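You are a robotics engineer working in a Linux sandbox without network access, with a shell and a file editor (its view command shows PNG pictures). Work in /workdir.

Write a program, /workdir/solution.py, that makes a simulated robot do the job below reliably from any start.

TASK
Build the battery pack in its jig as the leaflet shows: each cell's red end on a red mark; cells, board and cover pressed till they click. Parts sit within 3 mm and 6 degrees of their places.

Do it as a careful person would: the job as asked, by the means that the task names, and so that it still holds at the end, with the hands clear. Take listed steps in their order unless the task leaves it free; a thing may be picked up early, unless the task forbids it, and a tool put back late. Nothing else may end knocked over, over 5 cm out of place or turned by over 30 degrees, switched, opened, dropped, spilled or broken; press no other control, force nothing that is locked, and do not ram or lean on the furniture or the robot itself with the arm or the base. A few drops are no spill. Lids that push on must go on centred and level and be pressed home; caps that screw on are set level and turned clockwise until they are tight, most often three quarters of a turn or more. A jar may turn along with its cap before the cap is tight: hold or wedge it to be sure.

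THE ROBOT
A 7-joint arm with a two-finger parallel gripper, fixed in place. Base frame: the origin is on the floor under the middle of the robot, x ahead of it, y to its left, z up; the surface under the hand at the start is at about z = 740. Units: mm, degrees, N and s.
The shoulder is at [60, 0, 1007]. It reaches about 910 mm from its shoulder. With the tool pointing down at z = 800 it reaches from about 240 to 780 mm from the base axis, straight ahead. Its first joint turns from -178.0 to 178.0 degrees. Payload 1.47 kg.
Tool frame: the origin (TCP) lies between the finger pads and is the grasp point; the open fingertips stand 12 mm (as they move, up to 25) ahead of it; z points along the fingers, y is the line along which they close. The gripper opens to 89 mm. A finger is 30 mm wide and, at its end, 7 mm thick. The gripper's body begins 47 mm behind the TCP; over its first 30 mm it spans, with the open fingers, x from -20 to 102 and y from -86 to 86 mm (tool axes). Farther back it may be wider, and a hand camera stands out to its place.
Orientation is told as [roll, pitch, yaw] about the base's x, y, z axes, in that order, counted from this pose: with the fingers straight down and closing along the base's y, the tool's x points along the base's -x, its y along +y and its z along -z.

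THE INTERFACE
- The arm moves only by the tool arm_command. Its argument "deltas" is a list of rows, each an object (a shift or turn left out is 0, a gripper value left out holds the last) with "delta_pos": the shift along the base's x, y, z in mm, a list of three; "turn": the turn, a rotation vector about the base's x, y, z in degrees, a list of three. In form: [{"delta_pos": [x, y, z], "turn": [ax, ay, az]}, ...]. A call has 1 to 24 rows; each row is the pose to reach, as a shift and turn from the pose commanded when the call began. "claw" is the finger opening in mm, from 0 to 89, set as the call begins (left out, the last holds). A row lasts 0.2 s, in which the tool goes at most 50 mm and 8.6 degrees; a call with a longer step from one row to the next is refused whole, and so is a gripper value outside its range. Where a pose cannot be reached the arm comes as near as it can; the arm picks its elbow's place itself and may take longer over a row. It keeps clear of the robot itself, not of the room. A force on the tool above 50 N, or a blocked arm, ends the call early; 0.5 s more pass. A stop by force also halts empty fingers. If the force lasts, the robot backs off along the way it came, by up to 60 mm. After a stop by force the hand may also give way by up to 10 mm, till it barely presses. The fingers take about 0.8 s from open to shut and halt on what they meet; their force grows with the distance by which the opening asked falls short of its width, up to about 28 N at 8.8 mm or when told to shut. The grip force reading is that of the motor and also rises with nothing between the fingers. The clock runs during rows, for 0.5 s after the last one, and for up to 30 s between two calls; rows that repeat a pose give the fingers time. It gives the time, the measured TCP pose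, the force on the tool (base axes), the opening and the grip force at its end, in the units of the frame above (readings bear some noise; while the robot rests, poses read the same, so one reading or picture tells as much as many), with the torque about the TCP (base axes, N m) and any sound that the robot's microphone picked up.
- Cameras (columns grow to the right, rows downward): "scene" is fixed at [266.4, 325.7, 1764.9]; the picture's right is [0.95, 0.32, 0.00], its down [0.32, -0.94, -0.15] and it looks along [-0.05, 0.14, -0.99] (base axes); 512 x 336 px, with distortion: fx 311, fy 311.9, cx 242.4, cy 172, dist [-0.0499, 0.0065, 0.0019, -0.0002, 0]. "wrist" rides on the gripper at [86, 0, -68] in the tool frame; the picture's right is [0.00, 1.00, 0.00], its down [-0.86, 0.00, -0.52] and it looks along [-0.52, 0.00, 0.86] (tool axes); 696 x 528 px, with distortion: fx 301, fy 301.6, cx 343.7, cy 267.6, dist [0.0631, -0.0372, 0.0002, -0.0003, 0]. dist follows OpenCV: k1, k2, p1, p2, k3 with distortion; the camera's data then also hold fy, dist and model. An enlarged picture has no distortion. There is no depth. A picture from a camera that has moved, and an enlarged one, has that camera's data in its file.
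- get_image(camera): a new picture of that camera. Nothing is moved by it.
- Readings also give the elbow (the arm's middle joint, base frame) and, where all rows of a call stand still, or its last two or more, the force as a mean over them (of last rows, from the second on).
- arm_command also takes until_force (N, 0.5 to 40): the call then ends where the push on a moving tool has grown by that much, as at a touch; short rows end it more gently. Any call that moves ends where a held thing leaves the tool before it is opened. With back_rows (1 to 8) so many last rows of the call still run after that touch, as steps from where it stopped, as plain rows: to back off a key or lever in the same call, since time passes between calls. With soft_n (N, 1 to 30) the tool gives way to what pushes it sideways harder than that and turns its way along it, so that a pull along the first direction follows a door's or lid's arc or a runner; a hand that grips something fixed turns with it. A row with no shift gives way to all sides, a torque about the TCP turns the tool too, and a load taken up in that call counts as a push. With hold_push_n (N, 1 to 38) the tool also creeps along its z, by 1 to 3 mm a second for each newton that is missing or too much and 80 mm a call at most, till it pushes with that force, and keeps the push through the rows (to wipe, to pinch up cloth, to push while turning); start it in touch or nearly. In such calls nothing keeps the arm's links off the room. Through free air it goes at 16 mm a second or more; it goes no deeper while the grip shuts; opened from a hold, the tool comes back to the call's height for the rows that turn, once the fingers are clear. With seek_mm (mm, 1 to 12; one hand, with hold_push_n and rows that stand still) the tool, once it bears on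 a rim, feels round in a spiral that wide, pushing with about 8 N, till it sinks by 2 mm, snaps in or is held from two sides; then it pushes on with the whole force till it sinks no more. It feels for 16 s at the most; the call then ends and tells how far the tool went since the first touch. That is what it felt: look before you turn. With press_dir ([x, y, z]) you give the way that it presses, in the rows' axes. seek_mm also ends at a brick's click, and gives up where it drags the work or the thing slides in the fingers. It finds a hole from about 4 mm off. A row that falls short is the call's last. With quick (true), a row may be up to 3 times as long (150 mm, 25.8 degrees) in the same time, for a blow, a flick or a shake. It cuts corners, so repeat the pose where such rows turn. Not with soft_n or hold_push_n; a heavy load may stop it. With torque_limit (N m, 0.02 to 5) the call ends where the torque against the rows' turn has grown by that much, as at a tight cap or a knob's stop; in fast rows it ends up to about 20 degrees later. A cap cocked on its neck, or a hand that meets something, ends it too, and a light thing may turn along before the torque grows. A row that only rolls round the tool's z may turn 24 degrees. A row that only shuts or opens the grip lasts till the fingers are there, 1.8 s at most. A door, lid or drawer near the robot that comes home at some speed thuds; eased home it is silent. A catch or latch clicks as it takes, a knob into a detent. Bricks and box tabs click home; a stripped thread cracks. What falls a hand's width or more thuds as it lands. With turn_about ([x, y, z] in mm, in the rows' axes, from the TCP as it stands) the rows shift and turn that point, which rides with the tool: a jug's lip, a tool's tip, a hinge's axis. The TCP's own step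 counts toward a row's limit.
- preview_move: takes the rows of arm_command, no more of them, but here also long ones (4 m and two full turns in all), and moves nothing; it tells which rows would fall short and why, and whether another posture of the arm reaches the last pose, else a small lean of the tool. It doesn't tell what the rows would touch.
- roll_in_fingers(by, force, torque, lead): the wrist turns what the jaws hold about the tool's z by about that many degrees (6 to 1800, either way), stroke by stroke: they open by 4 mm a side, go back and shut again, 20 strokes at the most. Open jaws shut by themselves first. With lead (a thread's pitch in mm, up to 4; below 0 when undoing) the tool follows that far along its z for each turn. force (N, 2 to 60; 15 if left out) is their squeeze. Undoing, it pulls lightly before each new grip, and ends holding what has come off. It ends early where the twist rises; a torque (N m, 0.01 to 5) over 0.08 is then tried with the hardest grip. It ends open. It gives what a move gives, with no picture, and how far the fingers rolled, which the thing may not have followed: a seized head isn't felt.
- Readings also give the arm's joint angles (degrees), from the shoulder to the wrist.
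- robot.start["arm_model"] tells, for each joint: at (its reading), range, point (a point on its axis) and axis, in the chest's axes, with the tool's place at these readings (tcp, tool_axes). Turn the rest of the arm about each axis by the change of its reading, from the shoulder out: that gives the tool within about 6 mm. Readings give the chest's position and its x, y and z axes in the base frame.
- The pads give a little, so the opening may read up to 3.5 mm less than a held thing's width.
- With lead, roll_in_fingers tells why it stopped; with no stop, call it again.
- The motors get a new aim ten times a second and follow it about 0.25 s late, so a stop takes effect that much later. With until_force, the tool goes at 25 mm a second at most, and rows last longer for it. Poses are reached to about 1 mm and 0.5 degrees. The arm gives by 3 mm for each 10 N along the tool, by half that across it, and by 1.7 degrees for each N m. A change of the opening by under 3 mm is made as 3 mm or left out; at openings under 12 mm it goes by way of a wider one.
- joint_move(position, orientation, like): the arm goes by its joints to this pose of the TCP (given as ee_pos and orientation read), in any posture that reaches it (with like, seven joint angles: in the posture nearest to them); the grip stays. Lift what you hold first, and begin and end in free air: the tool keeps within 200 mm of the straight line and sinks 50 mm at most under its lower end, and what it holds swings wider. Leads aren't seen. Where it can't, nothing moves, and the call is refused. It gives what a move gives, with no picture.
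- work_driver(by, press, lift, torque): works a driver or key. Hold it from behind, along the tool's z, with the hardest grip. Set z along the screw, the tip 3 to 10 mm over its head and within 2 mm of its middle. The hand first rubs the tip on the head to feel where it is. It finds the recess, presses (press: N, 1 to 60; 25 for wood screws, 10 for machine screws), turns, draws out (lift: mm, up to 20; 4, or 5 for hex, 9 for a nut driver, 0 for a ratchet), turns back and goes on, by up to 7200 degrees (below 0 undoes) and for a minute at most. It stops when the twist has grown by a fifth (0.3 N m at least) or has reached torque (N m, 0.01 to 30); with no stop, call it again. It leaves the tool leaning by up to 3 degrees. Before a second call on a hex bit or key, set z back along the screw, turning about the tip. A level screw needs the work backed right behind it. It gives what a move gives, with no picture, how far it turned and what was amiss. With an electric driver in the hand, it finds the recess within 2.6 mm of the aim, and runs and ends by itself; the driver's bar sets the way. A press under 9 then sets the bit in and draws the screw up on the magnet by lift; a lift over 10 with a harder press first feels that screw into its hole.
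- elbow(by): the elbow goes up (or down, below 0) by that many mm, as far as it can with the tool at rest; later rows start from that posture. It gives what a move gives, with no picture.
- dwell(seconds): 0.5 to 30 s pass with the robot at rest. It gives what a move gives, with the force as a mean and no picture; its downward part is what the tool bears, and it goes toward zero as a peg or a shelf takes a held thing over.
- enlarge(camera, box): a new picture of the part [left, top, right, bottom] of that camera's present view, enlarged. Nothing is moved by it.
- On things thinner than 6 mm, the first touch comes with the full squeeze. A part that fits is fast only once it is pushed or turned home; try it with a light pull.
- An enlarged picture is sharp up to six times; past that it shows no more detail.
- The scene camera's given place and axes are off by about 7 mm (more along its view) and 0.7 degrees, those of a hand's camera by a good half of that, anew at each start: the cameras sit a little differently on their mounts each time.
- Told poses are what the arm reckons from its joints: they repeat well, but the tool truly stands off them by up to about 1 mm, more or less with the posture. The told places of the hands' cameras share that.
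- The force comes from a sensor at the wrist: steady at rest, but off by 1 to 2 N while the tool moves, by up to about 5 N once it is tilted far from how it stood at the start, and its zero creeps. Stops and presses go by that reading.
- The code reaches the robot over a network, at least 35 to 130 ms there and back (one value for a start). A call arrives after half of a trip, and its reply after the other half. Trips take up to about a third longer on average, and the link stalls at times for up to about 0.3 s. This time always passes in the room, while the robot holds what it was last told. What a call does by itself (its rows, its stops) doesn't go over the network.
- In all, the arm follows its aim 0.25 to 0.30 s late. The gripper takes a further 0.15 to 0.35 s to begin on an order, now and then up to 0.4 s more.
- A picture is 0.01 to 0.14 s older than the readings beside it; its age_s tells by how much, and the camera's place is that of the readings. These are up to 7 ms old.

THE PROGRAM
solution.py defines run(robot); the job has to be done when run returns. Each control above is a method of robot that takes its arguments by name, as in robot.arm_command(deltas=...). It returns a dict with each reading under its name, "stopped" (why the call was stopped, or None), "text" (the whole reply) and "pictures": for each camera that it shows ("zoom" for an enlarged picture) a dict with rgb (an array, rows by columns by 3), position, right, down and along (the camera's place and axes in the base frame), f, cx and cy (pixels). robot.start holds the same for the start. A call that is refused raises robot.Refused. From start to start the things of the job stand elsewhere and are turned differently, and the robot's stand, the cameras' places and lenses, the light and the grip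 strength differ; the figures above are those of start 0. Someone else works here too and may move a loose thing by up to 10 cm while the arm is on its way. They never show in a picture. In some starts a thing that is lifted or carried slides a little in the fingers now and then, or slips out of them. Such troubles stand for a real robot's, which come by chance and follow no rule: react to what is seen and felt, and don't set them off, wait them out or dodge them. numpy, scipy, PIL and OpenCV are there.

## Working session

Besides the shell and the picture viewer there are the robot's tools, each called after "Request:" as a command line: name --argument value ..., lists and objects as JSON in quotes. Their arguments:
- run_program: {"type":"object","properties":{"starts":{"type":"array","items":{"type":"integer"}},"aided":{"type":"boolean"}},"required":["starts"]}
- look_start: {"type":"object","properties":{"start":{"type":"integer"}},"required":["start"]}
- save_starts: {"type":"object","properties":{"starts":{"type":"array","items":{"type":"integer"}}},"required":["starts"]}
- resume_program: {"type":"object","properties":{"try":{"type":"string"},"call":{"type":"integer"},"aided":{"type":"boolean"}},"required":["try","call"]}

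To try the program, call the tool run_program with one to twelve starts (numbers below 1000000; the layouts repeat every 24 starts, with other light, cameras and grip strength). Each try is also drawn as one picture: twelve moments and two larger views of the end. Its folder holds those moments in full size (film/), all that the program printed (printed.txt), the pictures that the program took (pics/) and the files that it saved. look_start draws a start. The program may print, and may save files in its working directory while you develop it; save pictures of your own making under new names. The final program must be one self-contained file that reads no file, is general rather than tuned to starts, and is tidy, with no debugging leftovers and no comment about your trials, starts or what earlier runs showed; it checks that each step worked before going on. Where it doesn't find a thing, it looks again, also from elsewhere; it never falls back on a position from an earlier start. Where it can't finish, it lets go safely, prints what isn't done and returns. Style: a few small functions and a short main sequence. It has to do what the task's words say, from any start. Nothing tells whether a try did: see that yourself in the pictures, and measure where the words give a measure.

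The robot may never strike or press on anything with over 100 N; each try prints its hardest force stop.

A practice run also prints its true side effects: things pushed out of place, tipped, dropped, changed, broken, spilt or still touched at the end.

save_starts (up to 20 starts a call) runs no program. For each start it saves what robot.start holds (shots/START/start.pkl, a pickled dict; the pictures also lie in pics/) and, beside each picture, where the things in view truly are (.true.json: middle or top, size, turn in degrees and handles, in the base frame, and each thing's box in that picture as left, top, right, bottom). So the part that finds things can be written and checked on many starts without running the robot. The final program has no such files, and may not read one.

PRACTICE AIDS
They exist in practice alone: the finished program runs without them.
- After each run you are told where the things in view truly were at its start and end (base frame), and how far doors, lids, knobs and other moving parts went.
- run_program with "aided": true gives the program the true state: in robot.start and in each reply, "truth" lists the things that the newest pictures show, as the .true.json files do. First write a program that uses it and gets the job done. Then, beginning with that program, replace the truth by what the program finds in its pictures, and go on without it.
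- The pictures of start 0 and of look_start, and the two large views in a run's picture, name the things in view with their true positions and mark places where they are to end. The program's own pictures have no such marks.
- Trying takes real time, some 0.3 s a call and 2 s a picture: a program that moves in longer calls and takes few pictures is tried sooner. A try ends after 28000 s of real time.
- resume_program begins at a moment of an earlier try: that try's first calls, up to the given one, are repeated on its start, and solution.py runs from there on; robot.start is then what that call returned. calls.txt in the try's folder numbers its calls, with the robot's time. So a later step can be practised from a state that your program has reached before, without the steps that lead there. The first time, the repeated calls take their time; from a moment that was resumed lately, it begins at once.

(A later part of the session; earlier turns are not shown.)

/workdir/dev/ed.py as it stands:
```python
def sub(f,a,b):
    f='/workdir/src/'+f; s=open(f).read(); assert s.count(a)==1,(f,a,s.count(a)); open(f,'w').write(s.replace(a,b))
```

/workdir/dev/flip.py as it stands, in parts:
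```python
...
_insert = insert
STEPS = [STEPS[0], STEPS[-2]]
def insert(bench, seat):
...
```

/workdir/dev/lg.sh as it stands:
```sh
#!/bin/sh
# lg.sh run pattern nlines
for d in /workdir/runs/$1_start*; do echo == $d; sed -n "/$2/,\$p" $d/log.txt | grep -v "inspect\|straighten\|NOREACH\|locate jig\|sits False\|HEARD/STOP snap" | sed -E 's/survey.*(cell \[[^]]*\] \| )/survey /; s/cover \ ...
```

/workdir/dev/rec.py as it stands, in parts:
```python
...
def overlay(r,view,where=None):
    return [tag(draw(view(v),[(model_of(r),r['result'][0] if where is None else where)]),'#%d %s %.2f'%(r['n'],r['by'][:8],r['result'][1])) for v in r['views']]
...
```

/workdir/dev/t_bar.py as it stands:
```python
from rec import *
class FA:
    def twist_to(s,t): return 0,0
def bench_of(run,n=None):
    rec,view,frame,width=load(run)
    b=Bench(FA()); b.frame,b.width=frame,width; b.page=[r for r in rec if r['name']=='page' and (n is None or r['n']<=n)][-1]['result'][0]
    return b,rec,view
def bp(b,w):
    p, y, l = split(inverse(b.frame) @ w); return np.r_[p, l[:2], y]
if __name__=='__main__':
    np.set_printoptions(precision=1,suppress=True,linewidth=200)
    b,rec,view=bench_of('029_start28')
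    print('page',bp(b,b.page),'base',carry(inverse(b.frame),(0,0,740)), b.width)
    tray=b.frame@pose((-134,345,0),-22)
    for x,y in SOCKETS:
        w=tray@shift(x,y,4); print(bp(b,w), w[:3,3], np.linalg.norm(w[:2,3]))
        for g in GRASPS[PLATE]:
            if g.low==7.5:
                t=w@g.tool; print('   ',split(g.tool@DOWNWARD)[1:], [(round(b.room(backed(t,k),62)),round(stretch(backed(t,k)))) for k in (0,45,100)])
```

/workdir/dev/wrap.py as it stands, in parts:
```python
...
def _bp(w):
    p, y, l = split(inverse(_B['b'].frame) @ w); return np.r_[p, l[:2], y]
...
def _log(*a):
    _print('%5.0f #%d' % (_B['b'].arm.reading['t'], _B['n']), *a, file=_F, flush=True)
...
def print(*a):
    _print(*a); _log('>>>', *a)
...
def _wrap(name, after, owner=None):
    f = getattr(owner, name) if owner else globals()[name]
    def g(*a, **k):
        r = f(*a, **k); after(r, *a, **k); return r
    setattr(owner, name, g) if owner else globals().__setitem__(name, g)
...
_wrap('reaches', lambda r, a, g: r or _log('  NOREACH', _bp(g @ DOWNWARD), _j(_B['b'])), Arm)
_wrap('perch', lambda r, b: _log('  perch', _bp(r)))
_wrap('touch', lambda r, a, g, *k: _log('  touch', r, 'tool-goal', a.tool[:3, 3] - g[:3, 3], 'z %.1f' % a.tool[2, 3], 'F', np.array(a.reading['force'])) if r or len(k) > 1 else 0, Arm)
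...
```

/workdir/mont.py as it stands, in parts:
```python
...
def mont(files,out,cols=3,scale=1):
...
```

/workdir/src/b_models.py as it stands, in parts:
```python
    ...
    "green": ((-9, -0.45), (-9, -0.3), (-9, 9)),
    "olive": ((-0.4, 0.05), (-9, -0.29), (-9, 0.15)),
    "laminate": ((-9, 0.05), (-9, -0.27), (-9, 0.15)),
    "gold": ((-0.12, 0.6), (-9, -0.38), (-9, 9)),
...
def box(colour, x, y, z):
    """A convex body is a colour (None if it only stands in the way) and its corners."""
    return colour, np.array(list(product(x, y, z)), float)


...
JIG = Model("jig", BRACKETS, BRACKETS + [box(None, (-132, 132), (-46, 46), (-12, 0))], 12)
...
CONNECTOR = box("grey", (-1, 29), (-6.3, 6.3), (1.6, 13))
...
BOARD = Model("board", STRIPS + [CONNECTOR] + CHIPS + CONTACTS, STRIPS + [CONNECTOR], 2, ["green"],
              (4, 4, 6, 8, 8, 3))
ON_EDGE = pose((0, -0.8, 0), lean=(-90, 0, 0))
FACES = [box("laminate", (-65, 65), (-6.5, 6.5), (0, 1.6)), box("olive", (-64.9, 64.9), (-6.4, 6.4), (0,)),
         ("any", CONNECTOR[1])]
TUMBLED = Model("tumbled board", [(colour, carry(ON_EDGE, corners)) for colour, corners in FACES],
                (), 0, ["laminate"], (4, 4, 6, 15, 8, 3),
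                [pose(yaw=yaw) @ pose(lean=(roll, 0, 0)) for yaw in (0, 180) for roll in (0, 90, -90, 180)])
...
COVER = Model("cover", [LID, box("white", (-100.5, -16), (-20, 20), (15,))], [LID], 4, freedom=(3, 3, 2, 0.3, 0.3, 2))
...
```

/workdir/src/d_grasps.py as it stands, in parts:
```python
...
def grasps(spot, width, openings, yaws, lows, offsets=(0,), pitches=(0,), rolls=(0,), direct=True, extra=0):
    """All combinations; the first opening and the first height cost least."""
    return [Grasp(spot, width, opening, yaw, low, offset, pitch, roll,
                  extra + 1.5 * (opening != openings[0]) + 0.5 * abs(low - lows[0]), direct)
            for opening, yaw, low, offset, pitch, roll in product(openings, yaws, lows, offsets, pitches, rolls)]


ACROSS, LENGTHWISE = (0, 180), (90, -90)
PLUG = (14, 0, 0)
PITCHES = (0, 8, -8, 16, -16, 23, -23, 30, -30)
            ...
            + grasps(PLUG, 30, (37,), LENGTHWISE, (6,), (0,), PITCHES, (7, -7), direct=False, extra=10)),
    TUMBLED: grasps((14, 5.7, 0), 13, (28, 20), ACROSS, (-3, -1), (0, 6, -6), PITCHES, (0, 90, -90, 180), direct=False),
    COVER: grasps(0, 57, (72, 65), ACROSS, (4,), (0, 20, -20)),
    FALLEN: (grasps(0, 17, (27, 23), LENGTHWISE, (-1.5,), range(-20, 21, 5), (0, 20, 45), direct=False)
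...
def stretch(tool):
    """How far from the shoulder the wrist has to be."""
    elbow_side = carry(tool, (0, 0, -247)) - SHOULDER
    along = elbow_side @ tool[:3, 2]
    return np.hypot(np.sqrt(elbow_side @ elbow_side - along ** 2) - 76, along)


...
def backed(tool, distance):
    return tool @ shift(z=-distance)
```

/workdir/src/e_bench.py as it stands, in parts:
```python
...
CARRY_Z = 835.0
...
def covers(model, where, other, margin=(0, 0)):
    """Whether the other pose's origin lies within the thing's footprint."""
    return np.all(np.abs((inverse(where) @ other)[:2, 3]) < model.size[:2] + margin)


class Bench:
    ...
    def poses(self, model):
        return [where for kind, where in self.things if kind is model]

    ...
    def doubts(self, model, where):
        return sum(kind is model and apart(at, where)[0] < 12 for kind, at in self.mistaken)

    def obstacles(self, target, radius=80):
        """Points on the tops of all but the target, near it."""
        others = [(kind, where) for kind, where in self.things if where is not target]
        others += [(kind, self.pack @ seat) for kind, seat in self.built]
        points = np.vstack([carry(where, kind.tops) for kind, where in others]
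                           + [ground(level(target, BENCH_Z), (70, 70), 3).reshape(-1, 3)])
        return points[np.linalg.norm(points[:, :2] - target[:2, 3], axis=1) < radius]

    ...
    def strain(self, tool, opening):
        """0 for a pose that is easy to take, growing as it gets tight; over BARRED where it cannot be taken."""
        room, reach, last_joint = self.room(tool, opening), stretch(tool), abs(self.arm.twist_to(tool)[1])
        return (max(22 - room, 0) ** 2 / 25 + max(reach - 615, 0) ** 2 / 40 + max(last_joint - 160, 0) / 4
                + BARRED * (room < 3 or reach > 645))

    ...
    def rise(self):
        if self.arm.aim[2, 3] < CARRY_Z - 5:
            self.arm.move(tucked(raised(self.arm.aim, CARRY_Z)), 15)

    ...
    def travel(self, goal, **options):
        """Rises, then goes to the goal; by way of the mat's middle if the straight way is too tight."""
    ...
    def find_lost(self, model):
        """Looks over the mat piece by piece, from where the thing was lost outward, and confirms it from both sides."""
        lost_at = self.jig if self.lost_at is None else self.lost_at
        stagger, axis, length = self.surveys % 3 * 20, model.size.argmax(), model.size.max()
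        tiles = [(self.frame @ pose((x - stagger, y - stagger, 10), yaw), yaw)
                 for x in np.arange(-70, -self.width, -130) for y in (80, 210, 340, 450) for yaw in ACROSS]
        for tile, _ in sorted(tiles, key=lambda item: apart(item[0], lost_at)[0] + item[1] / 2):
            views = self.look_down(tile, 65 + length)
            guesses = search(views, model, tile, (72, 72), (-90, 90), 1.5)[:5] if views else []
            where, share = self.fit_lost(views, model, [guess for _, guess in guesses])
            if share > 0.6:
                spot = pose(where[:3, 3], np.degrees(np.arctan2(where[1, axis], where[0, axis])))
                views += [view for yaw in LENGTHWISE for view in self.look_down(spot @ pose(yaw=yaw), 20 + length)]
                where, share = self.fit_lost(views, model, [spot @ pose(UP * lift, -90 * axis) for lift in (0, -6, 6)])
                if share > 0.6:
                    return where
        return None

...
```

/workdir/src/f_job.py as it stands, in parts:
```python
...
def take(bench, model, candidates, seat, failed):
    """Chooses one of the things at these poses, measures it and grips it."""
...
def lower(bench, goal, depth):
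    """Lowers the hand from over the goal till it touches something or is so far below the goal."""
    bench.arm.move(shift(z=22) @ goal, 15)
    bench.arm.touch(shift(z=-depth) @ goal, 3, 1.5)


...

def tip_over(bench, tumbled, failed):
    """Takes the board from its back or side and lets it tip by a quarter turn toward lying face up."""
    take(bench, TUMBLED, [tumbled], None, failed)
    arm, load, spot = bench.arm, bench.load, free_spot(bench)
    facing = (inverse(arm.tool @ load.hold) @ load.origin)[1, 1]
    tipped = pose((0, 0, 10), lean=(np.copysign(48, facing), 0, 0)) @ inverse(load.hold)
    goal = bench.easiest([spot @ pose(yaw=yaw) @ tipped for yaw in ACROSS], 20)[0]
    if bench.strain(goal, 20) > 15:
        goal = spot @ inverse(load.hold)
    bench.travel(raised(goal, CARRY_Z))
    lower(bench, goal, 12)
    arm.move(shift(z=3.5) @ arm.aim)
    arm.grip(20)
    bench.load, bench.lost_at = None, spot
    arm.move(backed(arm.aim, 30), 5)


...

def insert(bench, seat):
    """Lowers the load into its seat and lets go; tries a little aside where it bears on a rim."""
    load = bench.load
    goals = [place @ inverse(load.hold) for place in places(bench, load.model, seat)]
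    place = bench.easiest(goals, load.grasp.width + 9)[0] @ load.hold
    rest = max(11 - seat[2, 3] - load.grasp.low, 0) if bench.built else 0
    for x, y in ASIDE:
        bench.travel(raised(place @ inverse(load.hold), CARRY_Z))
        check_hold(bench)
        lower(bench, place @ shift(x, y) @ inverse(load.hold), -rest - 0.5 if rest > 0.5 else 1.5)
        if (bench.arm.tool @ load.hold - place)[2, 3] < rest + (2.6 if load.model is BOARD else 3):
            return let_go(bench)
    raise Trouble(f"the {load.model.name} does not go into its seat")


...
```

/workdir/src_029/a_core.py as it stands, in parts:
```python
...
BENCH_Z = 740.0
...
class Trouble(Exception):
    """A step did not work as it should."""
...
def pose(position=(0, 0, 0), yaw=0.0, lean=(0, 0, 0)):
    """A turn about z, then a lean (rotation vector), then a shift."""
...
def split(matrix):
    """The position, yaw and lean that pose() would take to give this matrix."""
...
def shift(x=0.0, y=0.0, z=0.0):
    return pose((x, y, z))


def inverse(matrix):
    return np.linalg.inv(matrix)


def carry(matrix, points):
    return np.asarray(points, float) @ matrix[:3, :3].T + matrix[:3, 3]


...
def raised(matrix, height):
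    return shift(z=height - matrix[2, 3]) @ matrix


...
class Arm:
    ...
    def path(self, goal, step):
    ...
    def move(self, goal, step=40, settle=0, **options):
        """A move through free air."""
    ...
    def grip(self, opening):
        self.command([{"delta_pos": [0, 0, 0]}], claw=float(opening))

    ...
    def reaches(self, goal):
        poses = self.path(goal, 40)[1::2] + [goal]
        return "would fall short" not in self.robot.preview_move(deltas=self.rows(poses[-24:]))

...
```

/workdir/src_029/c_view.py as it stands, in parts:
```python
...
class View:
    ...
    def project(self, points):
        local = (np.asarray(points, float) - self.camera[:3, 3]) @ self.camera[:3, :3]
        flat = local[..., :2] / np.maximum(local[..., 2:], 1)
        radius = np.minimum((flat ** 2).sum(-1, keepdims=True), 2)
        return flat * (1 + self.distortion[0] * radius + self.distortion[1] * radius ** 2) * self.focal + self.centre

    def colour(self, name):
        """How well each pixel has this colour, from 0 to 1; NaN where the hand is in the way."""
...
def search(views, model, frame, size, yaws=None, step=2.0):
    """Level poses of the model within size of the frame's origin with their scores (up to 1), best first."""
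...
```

```bash
cd /workdir/dev && sed -n '/took board/,$p' ../runs/031_start18/log.txt | grep -v "inspect\|straighten\|NOREACH\|locate jig\|sits False\|HEARD/STOP snap" | sed -E 's/survey.*(cell \[[^]]*\] \| )/survey /; s/cover \[[^]]*\]//; s/ F \[.*//' | cut -c1-170 | head -24; cat > t31.py <<'E'
from t_bar import *
np.set_printoptions(precision=1,suppress=True,linewidth=200)
def near(run,p,lo,hi,k=3):
    b,rec,view=bench_of(run); zs=sorted(glob.glob('/workdir/runs/'+run+'/pics/*_zoom.png'),key=lambda f:int(os.path.basename(f).split('_')[0]))
    meta=[r for r in rec if r['n']<=lo][-1]['views'][-1]; out=[]
    for i in range(meta[0]+1,meta[0]+1+hi):
        v=view((i,meta[1],meta[2],shift(z=3000),89,meta[5])); v.hidden[:]=0
        c=v.project(np.array(p,float))
        if 60<c[0]<636 and 60<c[1]<468: out.append((i,v))
    return b,out[:k]
if __name__=='__main__':
  ims=[]
  for run,p,lo in (('031_start27',(-16,480,750),146),('031_start18',(378,121,750),int(sys.argv[1]))):
    b,vs=near(run,p,lo,40)
    for i,v in vs:
        print(run,i,[(round(float(s),2),bp(b,w)) for s,w in search([v],TUMBLED,shift(p[0],p[1],750),(72,72),(-90,90),1.5)[:3]])
        im=np.clip(v.rgb*1.1,0,255).astype(np.uint8); m=np.nan_to_num(v.colour('laminate'))>.5; im[m]=(255,0,255); ims.append(tag(im,i))
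  mont(ims,'/workdir/pics/a.png',3,.7)
E
python t31.py 330
```

```text
   93 #89   took board w 12.8 cost 5.5 direct [ 14.    9.5  31.1 -17.    0.    0. ] dev [-0.   0.   0.8] room 23 stretch 446
   95 #91    HEARD/STOP None stopped in row 4: the held thing left the tool; the commanded pose is now the measured one [0.3 0.3 0.2] [0.9, 6.5, -25.9, 136.7, -24.1, 32.5
   96 #91 >>> Trouble: a move was stopped: stopped in row 4: the held thing left the tool; the commanded pose is now the measured one
  109 #101 survey board [-70 269   4  78] | 
  132 #121   locate board share 0.22 [-78.7 267.5  13.5  -5.6 -27.8  78.7] moved [ -3.7  11.6   3.7 -59.2  -0.9   0.7]
  132 #121 >>> Trouble: the board is not where it was seen
  142 #132 survey board [ -66  297    7 -103] | 
  168 #153   locate board share 0.17 [ -65.9  294.3    5.6    7.6   43.  -103.7] moved [  2.6   0.9  -1.  -20.6  -0.7  -0.3]
  168 #153 >>> Trouble: the board is not where it was seen
  178 #164 survey 
  207 #194   find_lost (array([-70.1, 266.8,   6.6,  -0.7,  -3. ,  78.7]), [-0.0, -0.05, 1.0])
  221 #203   locate tumbled board share 0.78 [-70.1 267.    6.5   0.   -0.   78.8] moved [ 0.3 -0.  -0.1  3.  -0.1  0.1]
  226 #206   took tumbled board w 13.2 cost 7.2 STAGE [12.5  5.7 24.3  0.  -8.   0. ] dev [ 0.1  0.  -0.4] room 15 stretch 419
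  239 #213 >>> Trouble: a pose is out of reach
  247 #217   touch True tool-goal [ 0.3 -0.1  2.6] z 775.1
  258 #230 survey 
  432 #387   find_lost None
  432 #387 >>> Trouble: no board is in sight and in reach
  440 #397 survey 
  622 #570   find_lost None
  622 #570 >>> Trouble: no board is in sight and in reach
  631 #580 survey 
  802 #735   find_lost None
  802 #735 >>> Trouble: no board is in sight and in reach
031_start27 27 []
031_start27 28 []
031_start27 29 [(0.49, array([-507.4,  177.5,   10. ,    0. ,    0. ,   -1.5])), (0.18, array([-512.8,  246.5,   10. ,    0. ,    0. ,   26. ]))]
031_start18 64 [(0.42, array([-517.3,  173.8,   10. ,    0. ,    0. ,    2.4])), (0.41, array([-491.8,  175.4,   10. ,    0. ,    0. ,    2.4])), (0.26, array([-569.8,  172.1,   10. ,    0. ,    0. ,    2.4]))]
031_start18 65 []
031_start18 68 [(0.31, array([-494.8,  175.4,   10. ,    0. ,    0. ,    2.4])), (0.25, array([-530.8,  173.7,   10. ,    0. ,    0. ,    2.4])), (0.23, array([-457.3,  177.1,   10. ,    0. ,    0. ,    2.4]))]
```

View /workdir/pics/a.png

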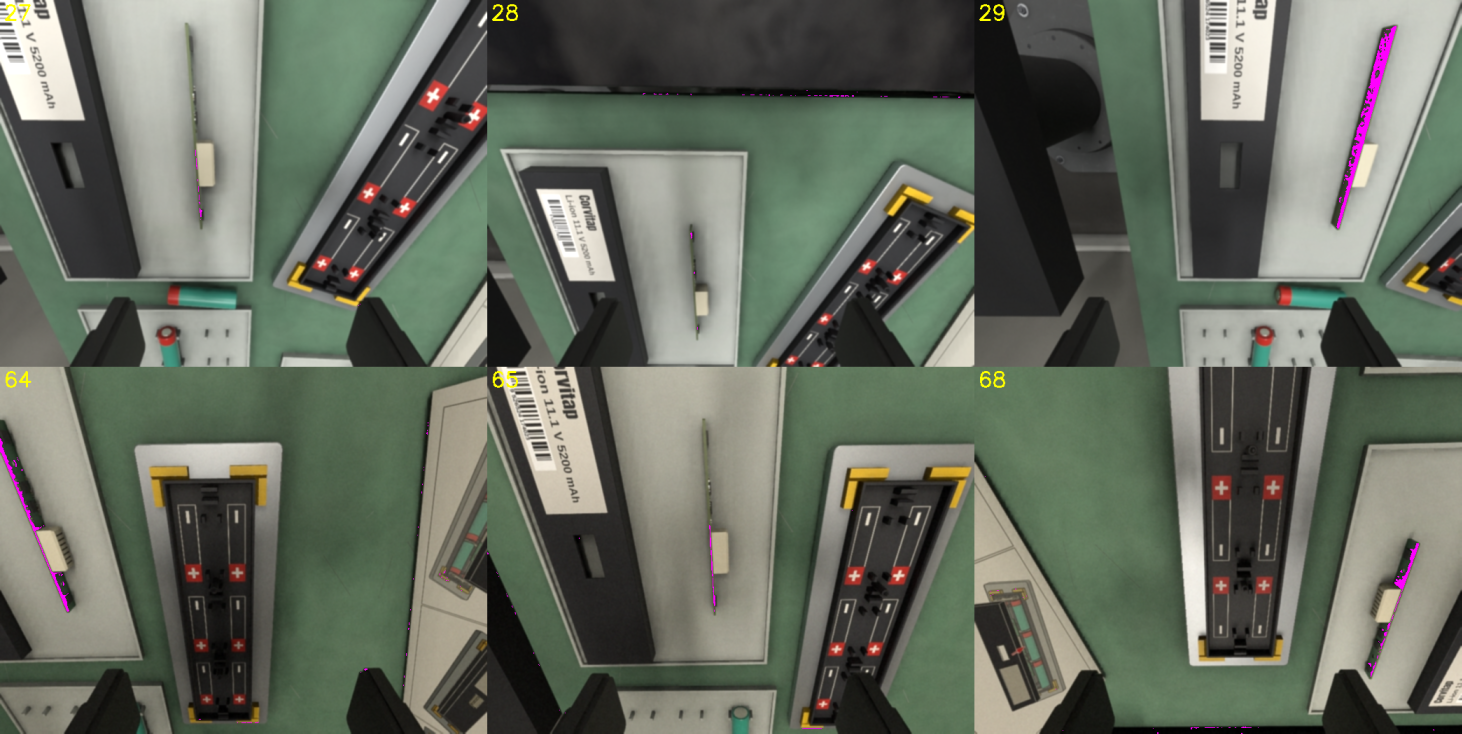

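```bash
cd /workdir/dev && python - <<'E'
from ed import sub
sub('b_models.py','''FACES = [box("laminate", (-65, 65), (-6.5, 6.5), (0, 1.6)), box("olive", (-64.9, 64.9), (-6.4, 6.4), (0,)),
         ("any", CONNECTOR[1])]''','''FACES = [box("any", (-65, 65), (-6.5, 6.5), (0, 1.6)), box("laminate", (-64, 64), (-6, 6), (0.2, 1.4)),
         box("olive", (-64.9, 64.9), (-6.4, 6.4), (0,)), ("any", CONNECTOR[1])]''')
sub('b_models.py','''"laminate": ((-9, 0.05), (-9, -0.27), (-9, 0.15)),''','''"laminate": ((-9, 0.05), (-9, -0.22), (-9, 0.4), (-9, -0.05)),''')
sub('b_models.py','''"olive": ((-0.4, 0.05), (-9, -0.29), (-9, 0.15)),''','''"olive": ((-0.4, 0.05), (-9, -0.24), (-9, 0.15)),''')
s=open('/workdir/src/d_grasps.py').read()
a=s.index('    TUMBLED: grasps('); b=s.index('    COVER: grasps(')
s=s[:a]+'''    TUMBLED: (grasps((14, 5.7, 0), 13, (28, 20), ACROSS, (2.5,), (0, 6, -6), (0,), QUARTERS)
              + grasps((14, 5.7, 0), 13, (28, 20), ACROSS, (-3, -1), (0, 6, -6), PITCHES, QUARTERS, direct=False)),
'''+s[b:]
s=s.replace('ACROSS, LENGTHWISE = (0, 180), (90, -90)','ACROSS, LENGTHWISE, QUARTERS = (0, 180), (90, -90), (0, 90, -90, 180)')
open('/workdir/src/d_grasps.py','w').write(s)
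sub('e_bench.py','''search(views, model, tile, (72, 72), (-90, 90), 1.5)''','''search(views, model, tile, (47 + length,) * 2, (-90, 90), 1.5)''')
s=open('/workdir/src/f_job.py').read()
a=s.index('def tip_over('); b=s.index('def insert(')
s=s[:a]+'''def tipping_pose(bench, tipped):
    """The hand's pose, given in the board's frame, at the freest place on the mat where it can be taken."""
    points = bench.obstacles(bench.frame, 900)
    points, options = points[points[:, 2] > BENCH_Z + 5], []
    for x, y, yaw in product(range(-550, -100, 25), range(100, 420, 25), range(0, 360, 45)):
        where = bench.frame @ pose((x, y, 14), yaw)
        tool = where @ tipped
        if stretch(tool) > 330 and not any(covers(JIG, bench.jig, tool @ shift(at, 0, -50), 55) for at in (0, 90)):
            gaps = np.abs(carry(inverse(where), points)[:, :2]) - TUMBLED.size[:2]
            options.append((bench.strain(tool, 20) - min(gaps.max(axis=1).min(), 25), tool))
    for _, tool in sorted(options, key=lambda option: option[0])[:20]:
        if bench.arm.reaches(tool):
            return tool
    raise Trouble("there is no place to turn the board over")


def tip_over(bench, tumbled, failed):
    """Takes the board from its back or side, leans it on an edge, and lets it tip toward lying face up."""
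    take(bench, TUMBLED, [tumbled], shift(), failed)
    arm, load = bench.arm, bench.load
    facing = (inverse(arm.tool @ load.hold) @ load.origin)[1, 1]
    bench.rise()
    goal = tipping_pose(bench, pose(lean=(np.copysign(47, facing) * load.grasp.direct, 0, 0)) @ inverse(load.hold))
    bench.travel(raised(goal, CARRY_Z))
    lower(bench, goal, 14)
    arm.grip(17)
    bench.load, bench.lost_at = None, goal
    arm.move(backed(arm.aim, 30), 5)


def next_board(bench, failed):
    """Where the board lies face up; if it is not seen so, it is searched for and tipped over."""
    for _ in range(4 * all(bench.doubts(BOARD, where) for where in bench.poses(BOARD))):
        found = bench.find_lost(TUMBLED)
        if found is None:
            break
        if found[2, 1] > 0.7:
            return [found @ ON_EDGE]
        tip_over(bench, found, failed)
    return bench.poses(BOARD)


'''+s[b:]
open('/workdir/src/f_job.py','w').write(s)
s=open('wrap.py').read()
s=s.replace("_wrap('perch',","_wrap('tipping_pose', lambda r, b, t: _log('  tipping', _bp(r @ inverse(t)), 'stretch %.0f' % stretch(r)))\n_wrap('perch',")
open('wrap.py','w').write(s)
E
sed -i 's/^STEPS = \[STEPS\[0\], STEPS\[-2\]\]/STEPS = [STEPS[0], STEPS[-2]]; build.__defaults__ = (5,)/' flip.py; ../mkf.sh 0; python t31.py 330
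```

```text
031_start27 27 [(0.21, array([-508.9,  177.5,   10. ,    0. ,    0. ,   -1.5])), (0.15, array([-460.9,  177.1,   10. ,    0. ,    0. ,    0.6]))]
031_start27 28 [(0.15, array([-513.4,  177.5,   10. ,    0. ,    0. ,   -1.5]))]
031_start27 29 [(0.48, array([-507.4,  177.5,   10. ,    0. ,    0. ,    0.6])), (0.3, array([-546.4,  174.8,   10. ,    0. ,    0. ,    2.7])), (0.24, array([-573.4,  175. ,   10. ,    0. ,    0. ,   -1.5]))]
031_start18 64 [(0.46, array([-541.3,  173.7,   10. ,    0. ,    0. ,    0.3])), (0.37, array([-476.8,  175.5,   10. ,    0. ,    0. ,    2.4])), (0.37, array([-490.3,  175.4,   10. ,    0. ,    0. ,    2.4]))]
031_start18 65 [(0.3, array([-496.3,  176.9,   10. ,    0. ,    0. ,    2.4])), (0.29, array([-457.3,  177.1,   10. ,    0. ,    0. ,    0.3])), (0.29, array([-523.3,  175.3,   10. ,    0. ,    0. ,    2.4]))]
031_start18 68 [(0.48, array([-551.8,  173.6,   10. ,    0. ,    0. ,    0.3])), (0.38, array([-493.3,  175.4,   10. ,    0. ,    0. ,    2.4])), (0.36, array([-505.3,  175.4,   10. ,    0. ,    0. ,    2.4]))]
```

View /workdir/pics/a.png

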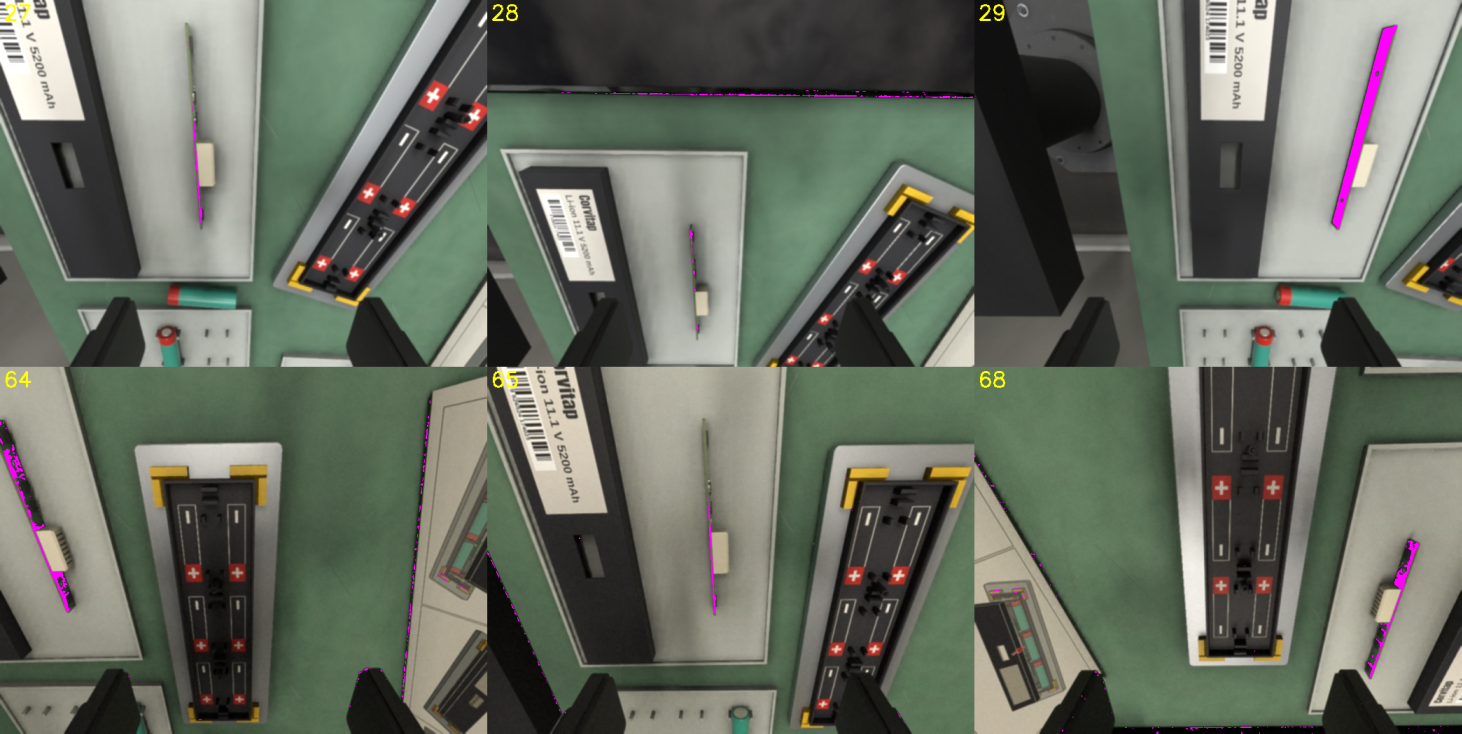

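Request:
run_program --starts '[27,11,10,6]'

```text
start 27: the program ran to its end; ended at 165 s after 140 calls; force stops 0; side effects: none; picture: runs/032_start27/film.png
truly, at the start (base frame, mm): battery jig middle [5.0, 625.0, 749.0], turned 159.0 degrees; battery shell middle [-15.0, 474.0, 756.0], turned 0.0 degrees; contact plate middle [251.0, 660.0, 753.0], turned -4.0 degrees; contact plate middle [292.0, 658.0, 753.0], turned -4.0 degrees; contact plate middle [334.0, 655.0, 753.0], turned -4.0 degrees; contact plate middle [376.0, 652.0, 753.0], turned -4.0 degrees; protection board middle [435.0, 608.0, 746.0], turned 101.0 degrees; battery cover middle [-15.0, 386.0, 751.0], turned 0.0 degrees; lithium cell middle [428.0, 376.0, 749.0], turned -120.0 degrees; lithium cell middle [425.0, 435.0, 749.0], turned -127.0 degrees; lithium cell middle [205.0, 430.0, 753.0], turned 180.0 degrees; lithium cell middle [305.0, 430.0, 753.0], turned 0.0 degrees; lithium cell middle [128.0, 470.0, 749.0], turned -96.0 degrees; lithium cell middle [305.0, 482.0, 753.0], turned 180.0 degrees; shell tray middle [-15.0, 430.0, 743.0], turned 0.0 degrees; cell tray middle [255.0, 430.0, 747.0], turned 0.0 degrees
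truly, at the end (base frame, mm): battery jig middle [5.0, 625.0, 749.0], turned 159.0 degrees; battery shell middle [5.0, 625.0, 764.0], turned -21.0 degrees; contact plate middle [251.0, 660.0, 753.0], turned -4.0 degrees; contact plate middle [292.0, 658.0, 753.0], turned -4.0 degrees; contact plate middle [334.0, 655.0, 753.0], turned -4.0 degrees; contact plate middle [376.0, 652.0, 753.0], turned -4.0 degrees; protection board middle [5.0, 625.0, 779.0], turned -21.0 degrees; battery cover middle [-15.0, 386.0, 751.0], turned 0.0 degrees; lithium cell middle [428.0, 376.0, 749.0], turned -120.0 degrees; lithium cell middle [425.0, 435.0, 749.0], turned -127.0 degrees; lithium cell middle [205.0, 430.0, 753.0], turned 180.0 degrees; lithium cell middle [305.0, 430.0, 753.0], turned 0.0 degrees; lithium cell middle [128.0, 470.0, 749.0], turned -96.0 degrees; lithium cell middle [305.0, 482.0, 753.0], turned 180.0 degrees; battery leaflet middle [72.0, 839.0, 873.0], turned -2.0 degrees; shell tray middle [-15.0, 430.0, 743.0], turned 0.0 degrees
truly, parts that move: print key slides from 0 (shut) to 2 (open) mm: -0 at the start, -0 to -0 on the way, -0 at the end
Trouble: test drop
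The battery pack is built.

start 11: the program ran to its end; ended at 418 s after 351 calls; force stops 0; side effects: none; picture: runs/032_start11/film.png
truly, at the start (base frame, mm): battery jig middle [495.0, -60.0, 749.0], turned -90.0 degrees; battery shell middle [372.0, 29.0, 756.0], turned -92.0 degrees; contact plate middle [546.0, -255.0, 753.0], turned -83.0 degrees; contact plate middle [552.0, -297.0, 753.0], turned -83.0 degrees; contact plate middle [557.0, -339.0, 753.0], turned -83.0 degrees; contact plate middle [562.0, -380.0, 753.0], turned -83.0 degrees; protection board middle [472.0, -361.0, 757.0], turned 77.0 degrees; battery cover middle [284.0, 32.0, 751.0], turned -92.0 degrees; lithium cell middle [602.0, -144.0, 749.0], turned -36.0 degrees; lithium cell middle [233.0, -417.0, 749.0], turned 126.0 degrees; lithium cell middle [332.0, -130.0, 749.0], turned 13.0 degrees; lithium cell middle [330.0, -305.0, 753.0], turned -90.0 degrees; lithium cell middle [382.0, -205.0, 753.0], turned -90.0 degrees; lithium cell middle [335.0, -429.0, 749.0], turned -123.0 degrees; print key middle [617.0, 210.0, 831.0], slid to -0.0 (shut 0.0, open 2.0); shell tray middle [328.0, 30.0, 743.0], turned -92.0 degrees
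truly, at the end (base frame, mm): battery jig middle [495.0, -60.0, 749.0], turned -90.0 degrees; battery shell middle [495.0, -60.0, 764.0], turned -90.0 degrees; contact plate middle [546.0, -259.0, 753.0], turned -84.0 degrees; contact plate middle [550.0, -300.0, 753.0], turned -84.0 degrees; contact plate middle [555.0, -343.0, 753.0], turned -84.0 degrees; contact plate middle [559.0, -384.0, 753.0], turned -84.0 degrees; protection board middle [523.0, -329.0, 750.0], turned 5.0 degrees; battery cover middle [284.0, 32.0, 751.0], turned -92.0 degrees; lithium cell middle [602.0, -144.0, 749.0], turned -36.0 degrees; lithium cell middle [233.0, -417.0, 749.0], turned 126.0 degrees; lithium cell middle [330.0, -305.0, 753.0], turned -90.0 degrees; lithium cell middle [382.0, -205.0, 753.0], turned -90.0 degrees; lithium cell middle [335.0, -429.0, 749.0], turned -123.0 degrees; plate tray middle [520.0, -325.0, 746.0], turned -84.0 degrees; cell tray middle [330.0, -255.0, 747.0], turned -90.0 degrees; battery leaflet middle [754.0, -146.0, 873.0], turned -88.0 degrees
truly, parts that move: print key slides from 0 (shut) to 2 (open) mm: -0 at the start, -0 to -0 on the way, -0 at the end
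Trouble: test drop
Trouble: the fingers did not shut on the tumbled board
Trouble: the fingers did not shut on the tumbled board
Trouble: the fingers met something at the tumbled board
Trouble: the fingers met something at the tumbled board
Not done: board

start 10: the program ran to its end; ended at 403 s after 311 calls; force stops 0; side effects: none; picture: runs/032_start10/film.png
truly, at the start (base frame, mm): battery jig middle [556.0, -129.0, 749.0], turned -78.0 degrees; battery shell middle [359.0, -66.0, 756.0], turned -89.0 degrees; contact plate middle [552.0, -341.0, 753.0], turned -91.0 degrees; contact plate middle [551.0, -383.0, 753.0], turned -91.0 degrees; contact plate middle [551.0, -425.0, 753.0], turned -91.0 degrees; contact plate middle [550.0, -467.0, 753.0], turned -91.0 degrees; protection board middle [636.0, -441.0, 746.0], turned -85.0 degrees; battery cover middle [271.0, -67.0, 751.0], turned -89.0 degrees; lithium cell middle [318.0, -408.0, 753.0], turned -178.0 degrees; lithium cell middle [320.0, -481.0, 749.0], turned -172.0 degrees; lithium cell middle [397.0, -526.0, 749.0], turned 171.0 degrees; lithium cell middle [484.0, -540.0, 749.0], turned 112.0 degrees; lithium cell middle [318.0, -286.0, 753.0], turned -51.0 degrees; lithium cell middle [386.0, -395.0, 753.0], turned 91.0 degrees; cell tray middle [334.0, -346.0, 747.0], turned -89.0 degrees
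truly, at the end (base frame, mm): battery jig middle [556.0, -129.0, 749.0], turned -78.0 degrees; battery shell middle [556.0, -129.0, 764.0], turned -78.0 degrees; contact plate middle [552.0, -341.0, 753.0], turned -91.0 degrees; contact plate middle [551.0, -383.0, 753.0], turned -91.0 degrees; contact plate middle [551.0, -425.0, 753.0], turned -91.0 degrees; protection board middle [363.0, -37.0, 750.0], turned 89.0 degrees; battery cover middle [271.0, -67.0, 751.0], turned -89.0 degrees; lithium cell middle [318.0, -408.0, 753.0], turned -178.0 degrees; lithium cell middle [320.0, -481.0, 749.0], turned -172.0 degrees; lithium cell middle [397.0, -526.0, 749.0], turned 171.0 degrees; lithium cell middle [484.0, -540.0, 749.0], turned 112.0 degrees; lithium cell middle [318.0, -286.0, 753.0], turned -51.0 degrees; lithium cell middle [386.0, -395.0, 753.0], turned 91.0 degrees; shell tray middle [315.0, -67.0, 743.0], turned -89.0 degrees; print key middle [617.0, 110.0, 831.0], slid to -0.0 (shut 0.0, open 2.0); label printer middle [655.0, 138.0, 802.0], turned -90.0 degrees
truly, parts that move: print key slides from 0 (shut) to 2 (open) mm: -0 at the start, -0 to -0 on the way, -0 at the end
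Trouble: the fingers did not shut on the board
Trouble: test drop
Trouble: the fingers did not shut on the tumbled board
Trouble: a move was stopped: stopped in row 2: the held thing left the tool; the commanded pose is now the measured one
Trouble: the fingers did not shut on the tumbled board
Not done: board

start 6: the program ran to its end; ended at 356 s after 276 calls; force stops 0; side effects: none; picture: runs/032_start6/film.png
truly, at the start (base frame, mm): battery jig middle [3.0, 598.0, 749.0], turned 167.0 degrees; battery shell middle [-30.0, 436.0, 756.0], turned 1.0 degrees; contact plate middle [299.0, 636.0, 753.0], turned -2.0 degrees; contact plate middle [341.0, 635.0, 753.0], turned -2.0 degrees; contact plate middle [383.0, 634.0, 753.0], turned -2.0 degrees; protection board middle [188.0, 497.0, 746.0], turned 0.0 degrees; battery cover middle [-29.0, 348.0, 751.0], turned 1.0 degrees; lithium cell middle [306.0, 433.0, 753.0], turned -126.0 degrees; lithium cell middle [209.0, 364.0, 753.0], turned -103.0 degrees; lithium cell middle [425.0, 289.0, 749.0], turned -178.0 degrees; lithium cell middle [433.0, 434.0, 749.0], turned -48.0 degrees; lithium cell middle [431.0, 361.0, 749.0], turned 9.0 degrees; lithium cell middle [278.0, 265.0, 749.0], turned -6.0 degrees; cell tray middle [255.0, 380.0, 747.0], turned 0.0 degrees
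truly, at the end (base frame, mm): battery jig middle [3.0, 598.0, 749.0], turned 167.0 degrees; battery shell middle [3.0, 598.0, 764.0], turned -13.0 degrees; contact plate middle [257.0, 638.0, 753.0], turned -2.0 degrees; contact plate middle [299.0, 636.0, 753.0], turned -2.0 degrees; contact plate middle [341.0, 635.0, 753.0], turned -2.0 degrees; contact plate middle [383.0, 634.0, 753.0], turned -2.0 degrees; protection board middle [-52.0, 430.0, 750.0], turned 0.0 degrees; battery cover middle [-29.0, 348.0, 751.0], turned 1.0 degrees; lithium cell middle [306.0, 433.0, 753.0], turned -126.0 degrees; lithium cell middle [209.0, 364.0, 753.0], turned -103.0 degrees; lithium cell middle [425.0, 289.0, 749.0], turned -178.0 degrees; lithium cell middle [433.0, 434.0, 749.0], turned -48.0 degrees; lithium cell middle [431.0, 361.0, 749.0], turned 9.0 degrees; lithium cell middle [278.0, 265.0, 749.0], turned -6.0 degrees; shell tray middle [-29.0, 392.0, 743.0], turned 1.0 degrees; cell tray middle [255.0, 380.0, 747.0], turned 0.0 degrees
truly, parts that move: print key slides from 0 (shut) to 2 (open) mm: -0 at the start, -0 to -0 on the way, -0 at the end
Trouble: test drop
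Trouble: the fingers met something at the tumbled board
Trouble: the board is not where it was seen
Trouble: no tumbled board is in sight and in reach
Trouble: a move was stopped: stopped in row 4: the arm was blocked (arm near the robot's body); the commanded pose is now the measured one
Not done: board
```

```bash
cd /workdir/dev && ./lg.sh 032 DROP 22
```

```text
== /workdir/runs/032_start10
  138 #116 DROP [-362.4   89.3   57.8  -34.1   46.1  -53.5]
  138 #116 >>> Trouble: test drop
  148 #126 survey 
  184 #154   find_lost (array([-383.4,   75.8,   12.5,  -13.6,   85.2,  -81.1]), [0.0, -1.0, 0.06])
  192 #160   locate tumbled board share 0.91 [-383.4   76.    12.7  -14.2   89.5  -81. ] moved [-0.2 -0.2  0.  -4.3  0.   0.1]
  197 #163   took tumbled board w 12.8 cost 13.5 direct [ 14.  -22.3   0.   90.    0.    0. ] dev [0.6 0.  0.4] room 67 stretch 218
  199 #165   tipping [-550.  150.   14.    0.    0.  180.] stretch 440
  210 #169   touch True tool-goal [-0.4 -0.2  7.8] z 771.4
  262 #203   find_lost (array([-550.7,  155.7,   10.4,    3.1,    0. ,  179.7]), [0.0, -0.05, 1.0])
  269 #209   locate tumbled board share 0.73 [-551.   155.7   10.5    0.    -0.   179.7] moved [0.3 0.1 0.1 3.1 0.1 0. ]
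  276 #213 >>> Trouble: the fingers did not shut on the tumbled board
  287 #224 survey 
  317 #250   find_lost (array([-551.4,  159.9,   10.3,    3. ,    0. ,  179.6]), [0.0, -0.05, 1.0])
  330 #257   locate tumbled board share 0.72 [-551.7  159.5   10.5    0.    -0.   179.5] moved [ 0.3  0.3  0.3  3.   0.1 -0. ]
  335 #260   took tumbled board w 10.8 cost 0.9 direct [  8.    5.7  28.    0.    0.  180. ] dev [0.2 0.  1.4] room 16 stretch 224
  335 #261    HEARD/STOP None stopped in row 2: the held thing left the tool; the commanded pose is now the measured one [-0.2  0.1  0.2] [-9.8, -13.9, 4.7, 163.1, 2.6, 3
  336 #261 >>> Trouble: a move was stopped: stopped in row 2: the held thing left the tool; the commanded pose is now the measured one
  346 #272 survey 
  379 #299   find_lost (array([-551.2,  159.8,   10.7,    2.9,   -0.1,  179. ]), [-0.0, -0.05, 1.0])
  394 #306   locate tumbled board share 0.72 [-551.3  159.6   10.5    0.    -0.   179. ] moved [ 0.1  0.2 -0.2  2.9 -0.  -0.1]
  402 #310 >>> Trouble: the fingers did not shut on the tumbled board
  403 #311 >>> Not done: board
== /workdir/runs/032_start11
   88 #82 DROP [-189.4  200.6   50.9  -10.7  -53.4 -101.3]
   88 #82 >>> Trouble: test drop
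   96 #92 survey 
  128 #120   find_lost (array([-171.3,  211. ,   13.7,   37.7,  153. , -103.5]), [-0.0, -0.38, -0.92])
  135 #126   locate tumbled board share 0.76 [-171.8  211.1   13.    39.3  154.4 -104.5] moved [ 0.1  0.8  0.4 -1.7  0.2 -0. ]
  143 #130 >>> Trouble: the fingers did not shut on the tumbled board
  152 #141 survey 
  185 #169   find_lost (array([-166.6,  213.6,   13.4,   46.8,  150.9, -107.1]), [-0.0, -0.37, -0.93])
  193 #175   locate tumbled board share 0.73 [-167.5  210.4   14.5   45.7  152.9 -105.9] moved [ 3.3 -0.5 -1.  -1.6 -0.2  0. ]
  200 #179 >>> Trouble: the fingers did not shut on the tumbled board
  212 #190 survey 
  243 #217   find_lost (array([-166.7,  210.7,   13.7,   52.2,  150.2, -108.9]), [-0.0, -0.36, -0.93])
  250 #223   locate tumbled board share 0.74 [-166.4  210.5   13.    58.2  145.2 -114.1] moved [ 0.1 -0.   0.8  2.6  1.1 -0. ]
  256 #226   took tumbled board w 13.2 cost 29.4 direct [ 20.    5.7 -28.    0.    0.    0. ] dev [-0.2  0.  -0.4] room 43 stretch 357
  257 #228   tipping [-275.  400.   14.    0.   -0. -135.] stretch 449
  266 #232   touch True tool-goal [ 0.6 -0.4 16.8] z 771.4
  289 #249   find_lost (array([-271.7,  396.6,    5.9,  144.8,   95.1, -155.9]), [0.02, -0.12, -0.99])
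  302 #257   locate tumbled board share 0.72 [-271.4  396.8    5.3  167.9   24.4  154.1] moved [-0.4 -0.   0.6  1.9  4.7 -0.2]
  308 #260   took tumbled board w 13.2 cost 27.0 direct [ 14.    5.7 -28.   -0.    0.  180. ] dev [0.2 0.  0.1] room 34 stretch 541
  309 #269   tipping [-175.  325.   14.   -0.   -0.   90.] stretch 424
  318 #273   touch True tool-goal [ 0.3 -0.5 31.1] z 786.1
  340 #290   find_lost (array([-166.2,  322.9,   16.5,    7. ,  -91.7,   94.3]), [0.0, -1.0, -0.03])
== /workdir/runs/032_start27
   88 #82 DROP [-290.4  371.    55.2   48.9   20.7 -157. ]
   88 #82 >>> Trouble: test drop
   98 #92 survey board [-314  409   -3 -161] | 
  118 #111   locate board share 0.68 [-313.2  408.1   -0.    -0.     0.  -160.4] moved [-0.7  0.6  3.5  2.5 -1.2  0.2]
  135 #120   took board w 11.9 cost 1.2 direct [ 15.5  -0.   30.3   0.    8.  180. ] dev [-0.3  0.   0.2] room 20 stretch 617
  147 #127   hold board share 0.70 [-1.5 -0.1 -0.8 -0.   0.2 -0. ] w 11.9 
  152 #129   touch True tool-goal [-0.3  0.2  2.6] z 803.8
  159 #133   touch True tool-goal [-0.2  0.2  6.4] z 810.4
  165 #140 sits True board share 0.84 [-0.2  0.5 -0.1  0.  -0.   0. ]
  165 #140 >>> The battery pack is built.
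== /workdir/runs/032_start6
   94 #82 DROP [-217.   409.2   57.9   48.1    8.3    9.8]
   94 #82 >>> Trouble: test drop
  106 #92 survey 
  146 #121   find_lost (array([-222.8,  440.6,    3.5,    3.5,    0. ,   -1.1]), [-0.0, 0.06, 1.0])
  153 #127   locate tumbled board share 0.66 [-223.9  441.     3.5    0.9   -0.2   -1.2] moved [-1.2  0.4 -0.1 -2.6 -0.3 -0. ]
  158 #129   touch True tool-goal [-0.2 -0.4  3.4] z 775.0
  158 #129 >>> Trouble: the fingers met something at the tumbled board
  169 #140 survey 
  214 #171   find_lost (array([-191.1,  434. ,    7.9,  -67.6,    1.9,  178.4]), [0.0, 0.93, 0.38])
  221 #177   locate board share 0.00 [-191.1  434.3    7.2   22.3   -0.6  178.4] moved [-0.  0.  0.  0.  0.  0.]
  221 #177 >>> Trouble: the board is not where it was seen
  232 #188 survey 
  276 #219   find_lost (array([-223.3,  440.1,    7.4,  -10.7,    0.3,   -1.1]), [-0.0, -0.19, 0.98])
  276 #219 >>> Trouble: no tumbled board is in sight and in reach
  286 #229 survey 
  326 #258   find_lost (array([-223.1,  440.5,    4.1,    3.1,    0. ,   -1.2]), [-0.0, 0.05, 1.0])
  333 #264   locate tumbled board share 0.65 [-223.3  440.9    3.9   -0.4   -0.3   -1.2] moved [-0.2  0.5 -0.2 -3.4 -0.4 -0. ]
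  338 #266   touch True tool-goal [ 0.1 -0.6  1.3] z 772.8
  339 #267   took tumbled board w 13.3 cost 10.9 STAGE [ 11.    5.7  27.6  -0.  -16.  180. ] dev [-0.4  0.   2.3] room 4 stretch 639
  341 #269   tipping [-550.  175.   14.    0.   -0.   -0.] stretch 387
  352 #273   touch True tool-goal [-0.1 -0.1  8.3] z 778.3
  353 #275    HEARD/STOP None stopped in row 4: the arm was blocked (arm near the robot's body); the commanded pose is now the measured one [ 0.4 -0.3  0.6] [123.6, 16.6,
```

```bash
cd /workdir/dev && cat > ov.py <<'E'
from rec import *
ims=[]
for a in sys.argv[2:]:
    run,n,name=a.split(':'); rec,view,frame,width=load(run)
    rs=[r for r in rec if r['n']==int(n) and r['name'].startswith(name) and r['by']!='pick_out']
    ims+=overlay(max(rs,key=lambda r:r['result'][1]),view)
mont(ims,'/workdir/pics/a.png',int(sys.argv[1]),2.1/int(sys.argv[1]))
E
python ov.py 3 032_start10:250:tumb 032_start11:169:tumb 032_start6:121:tumb
```

```text
(no output)
```

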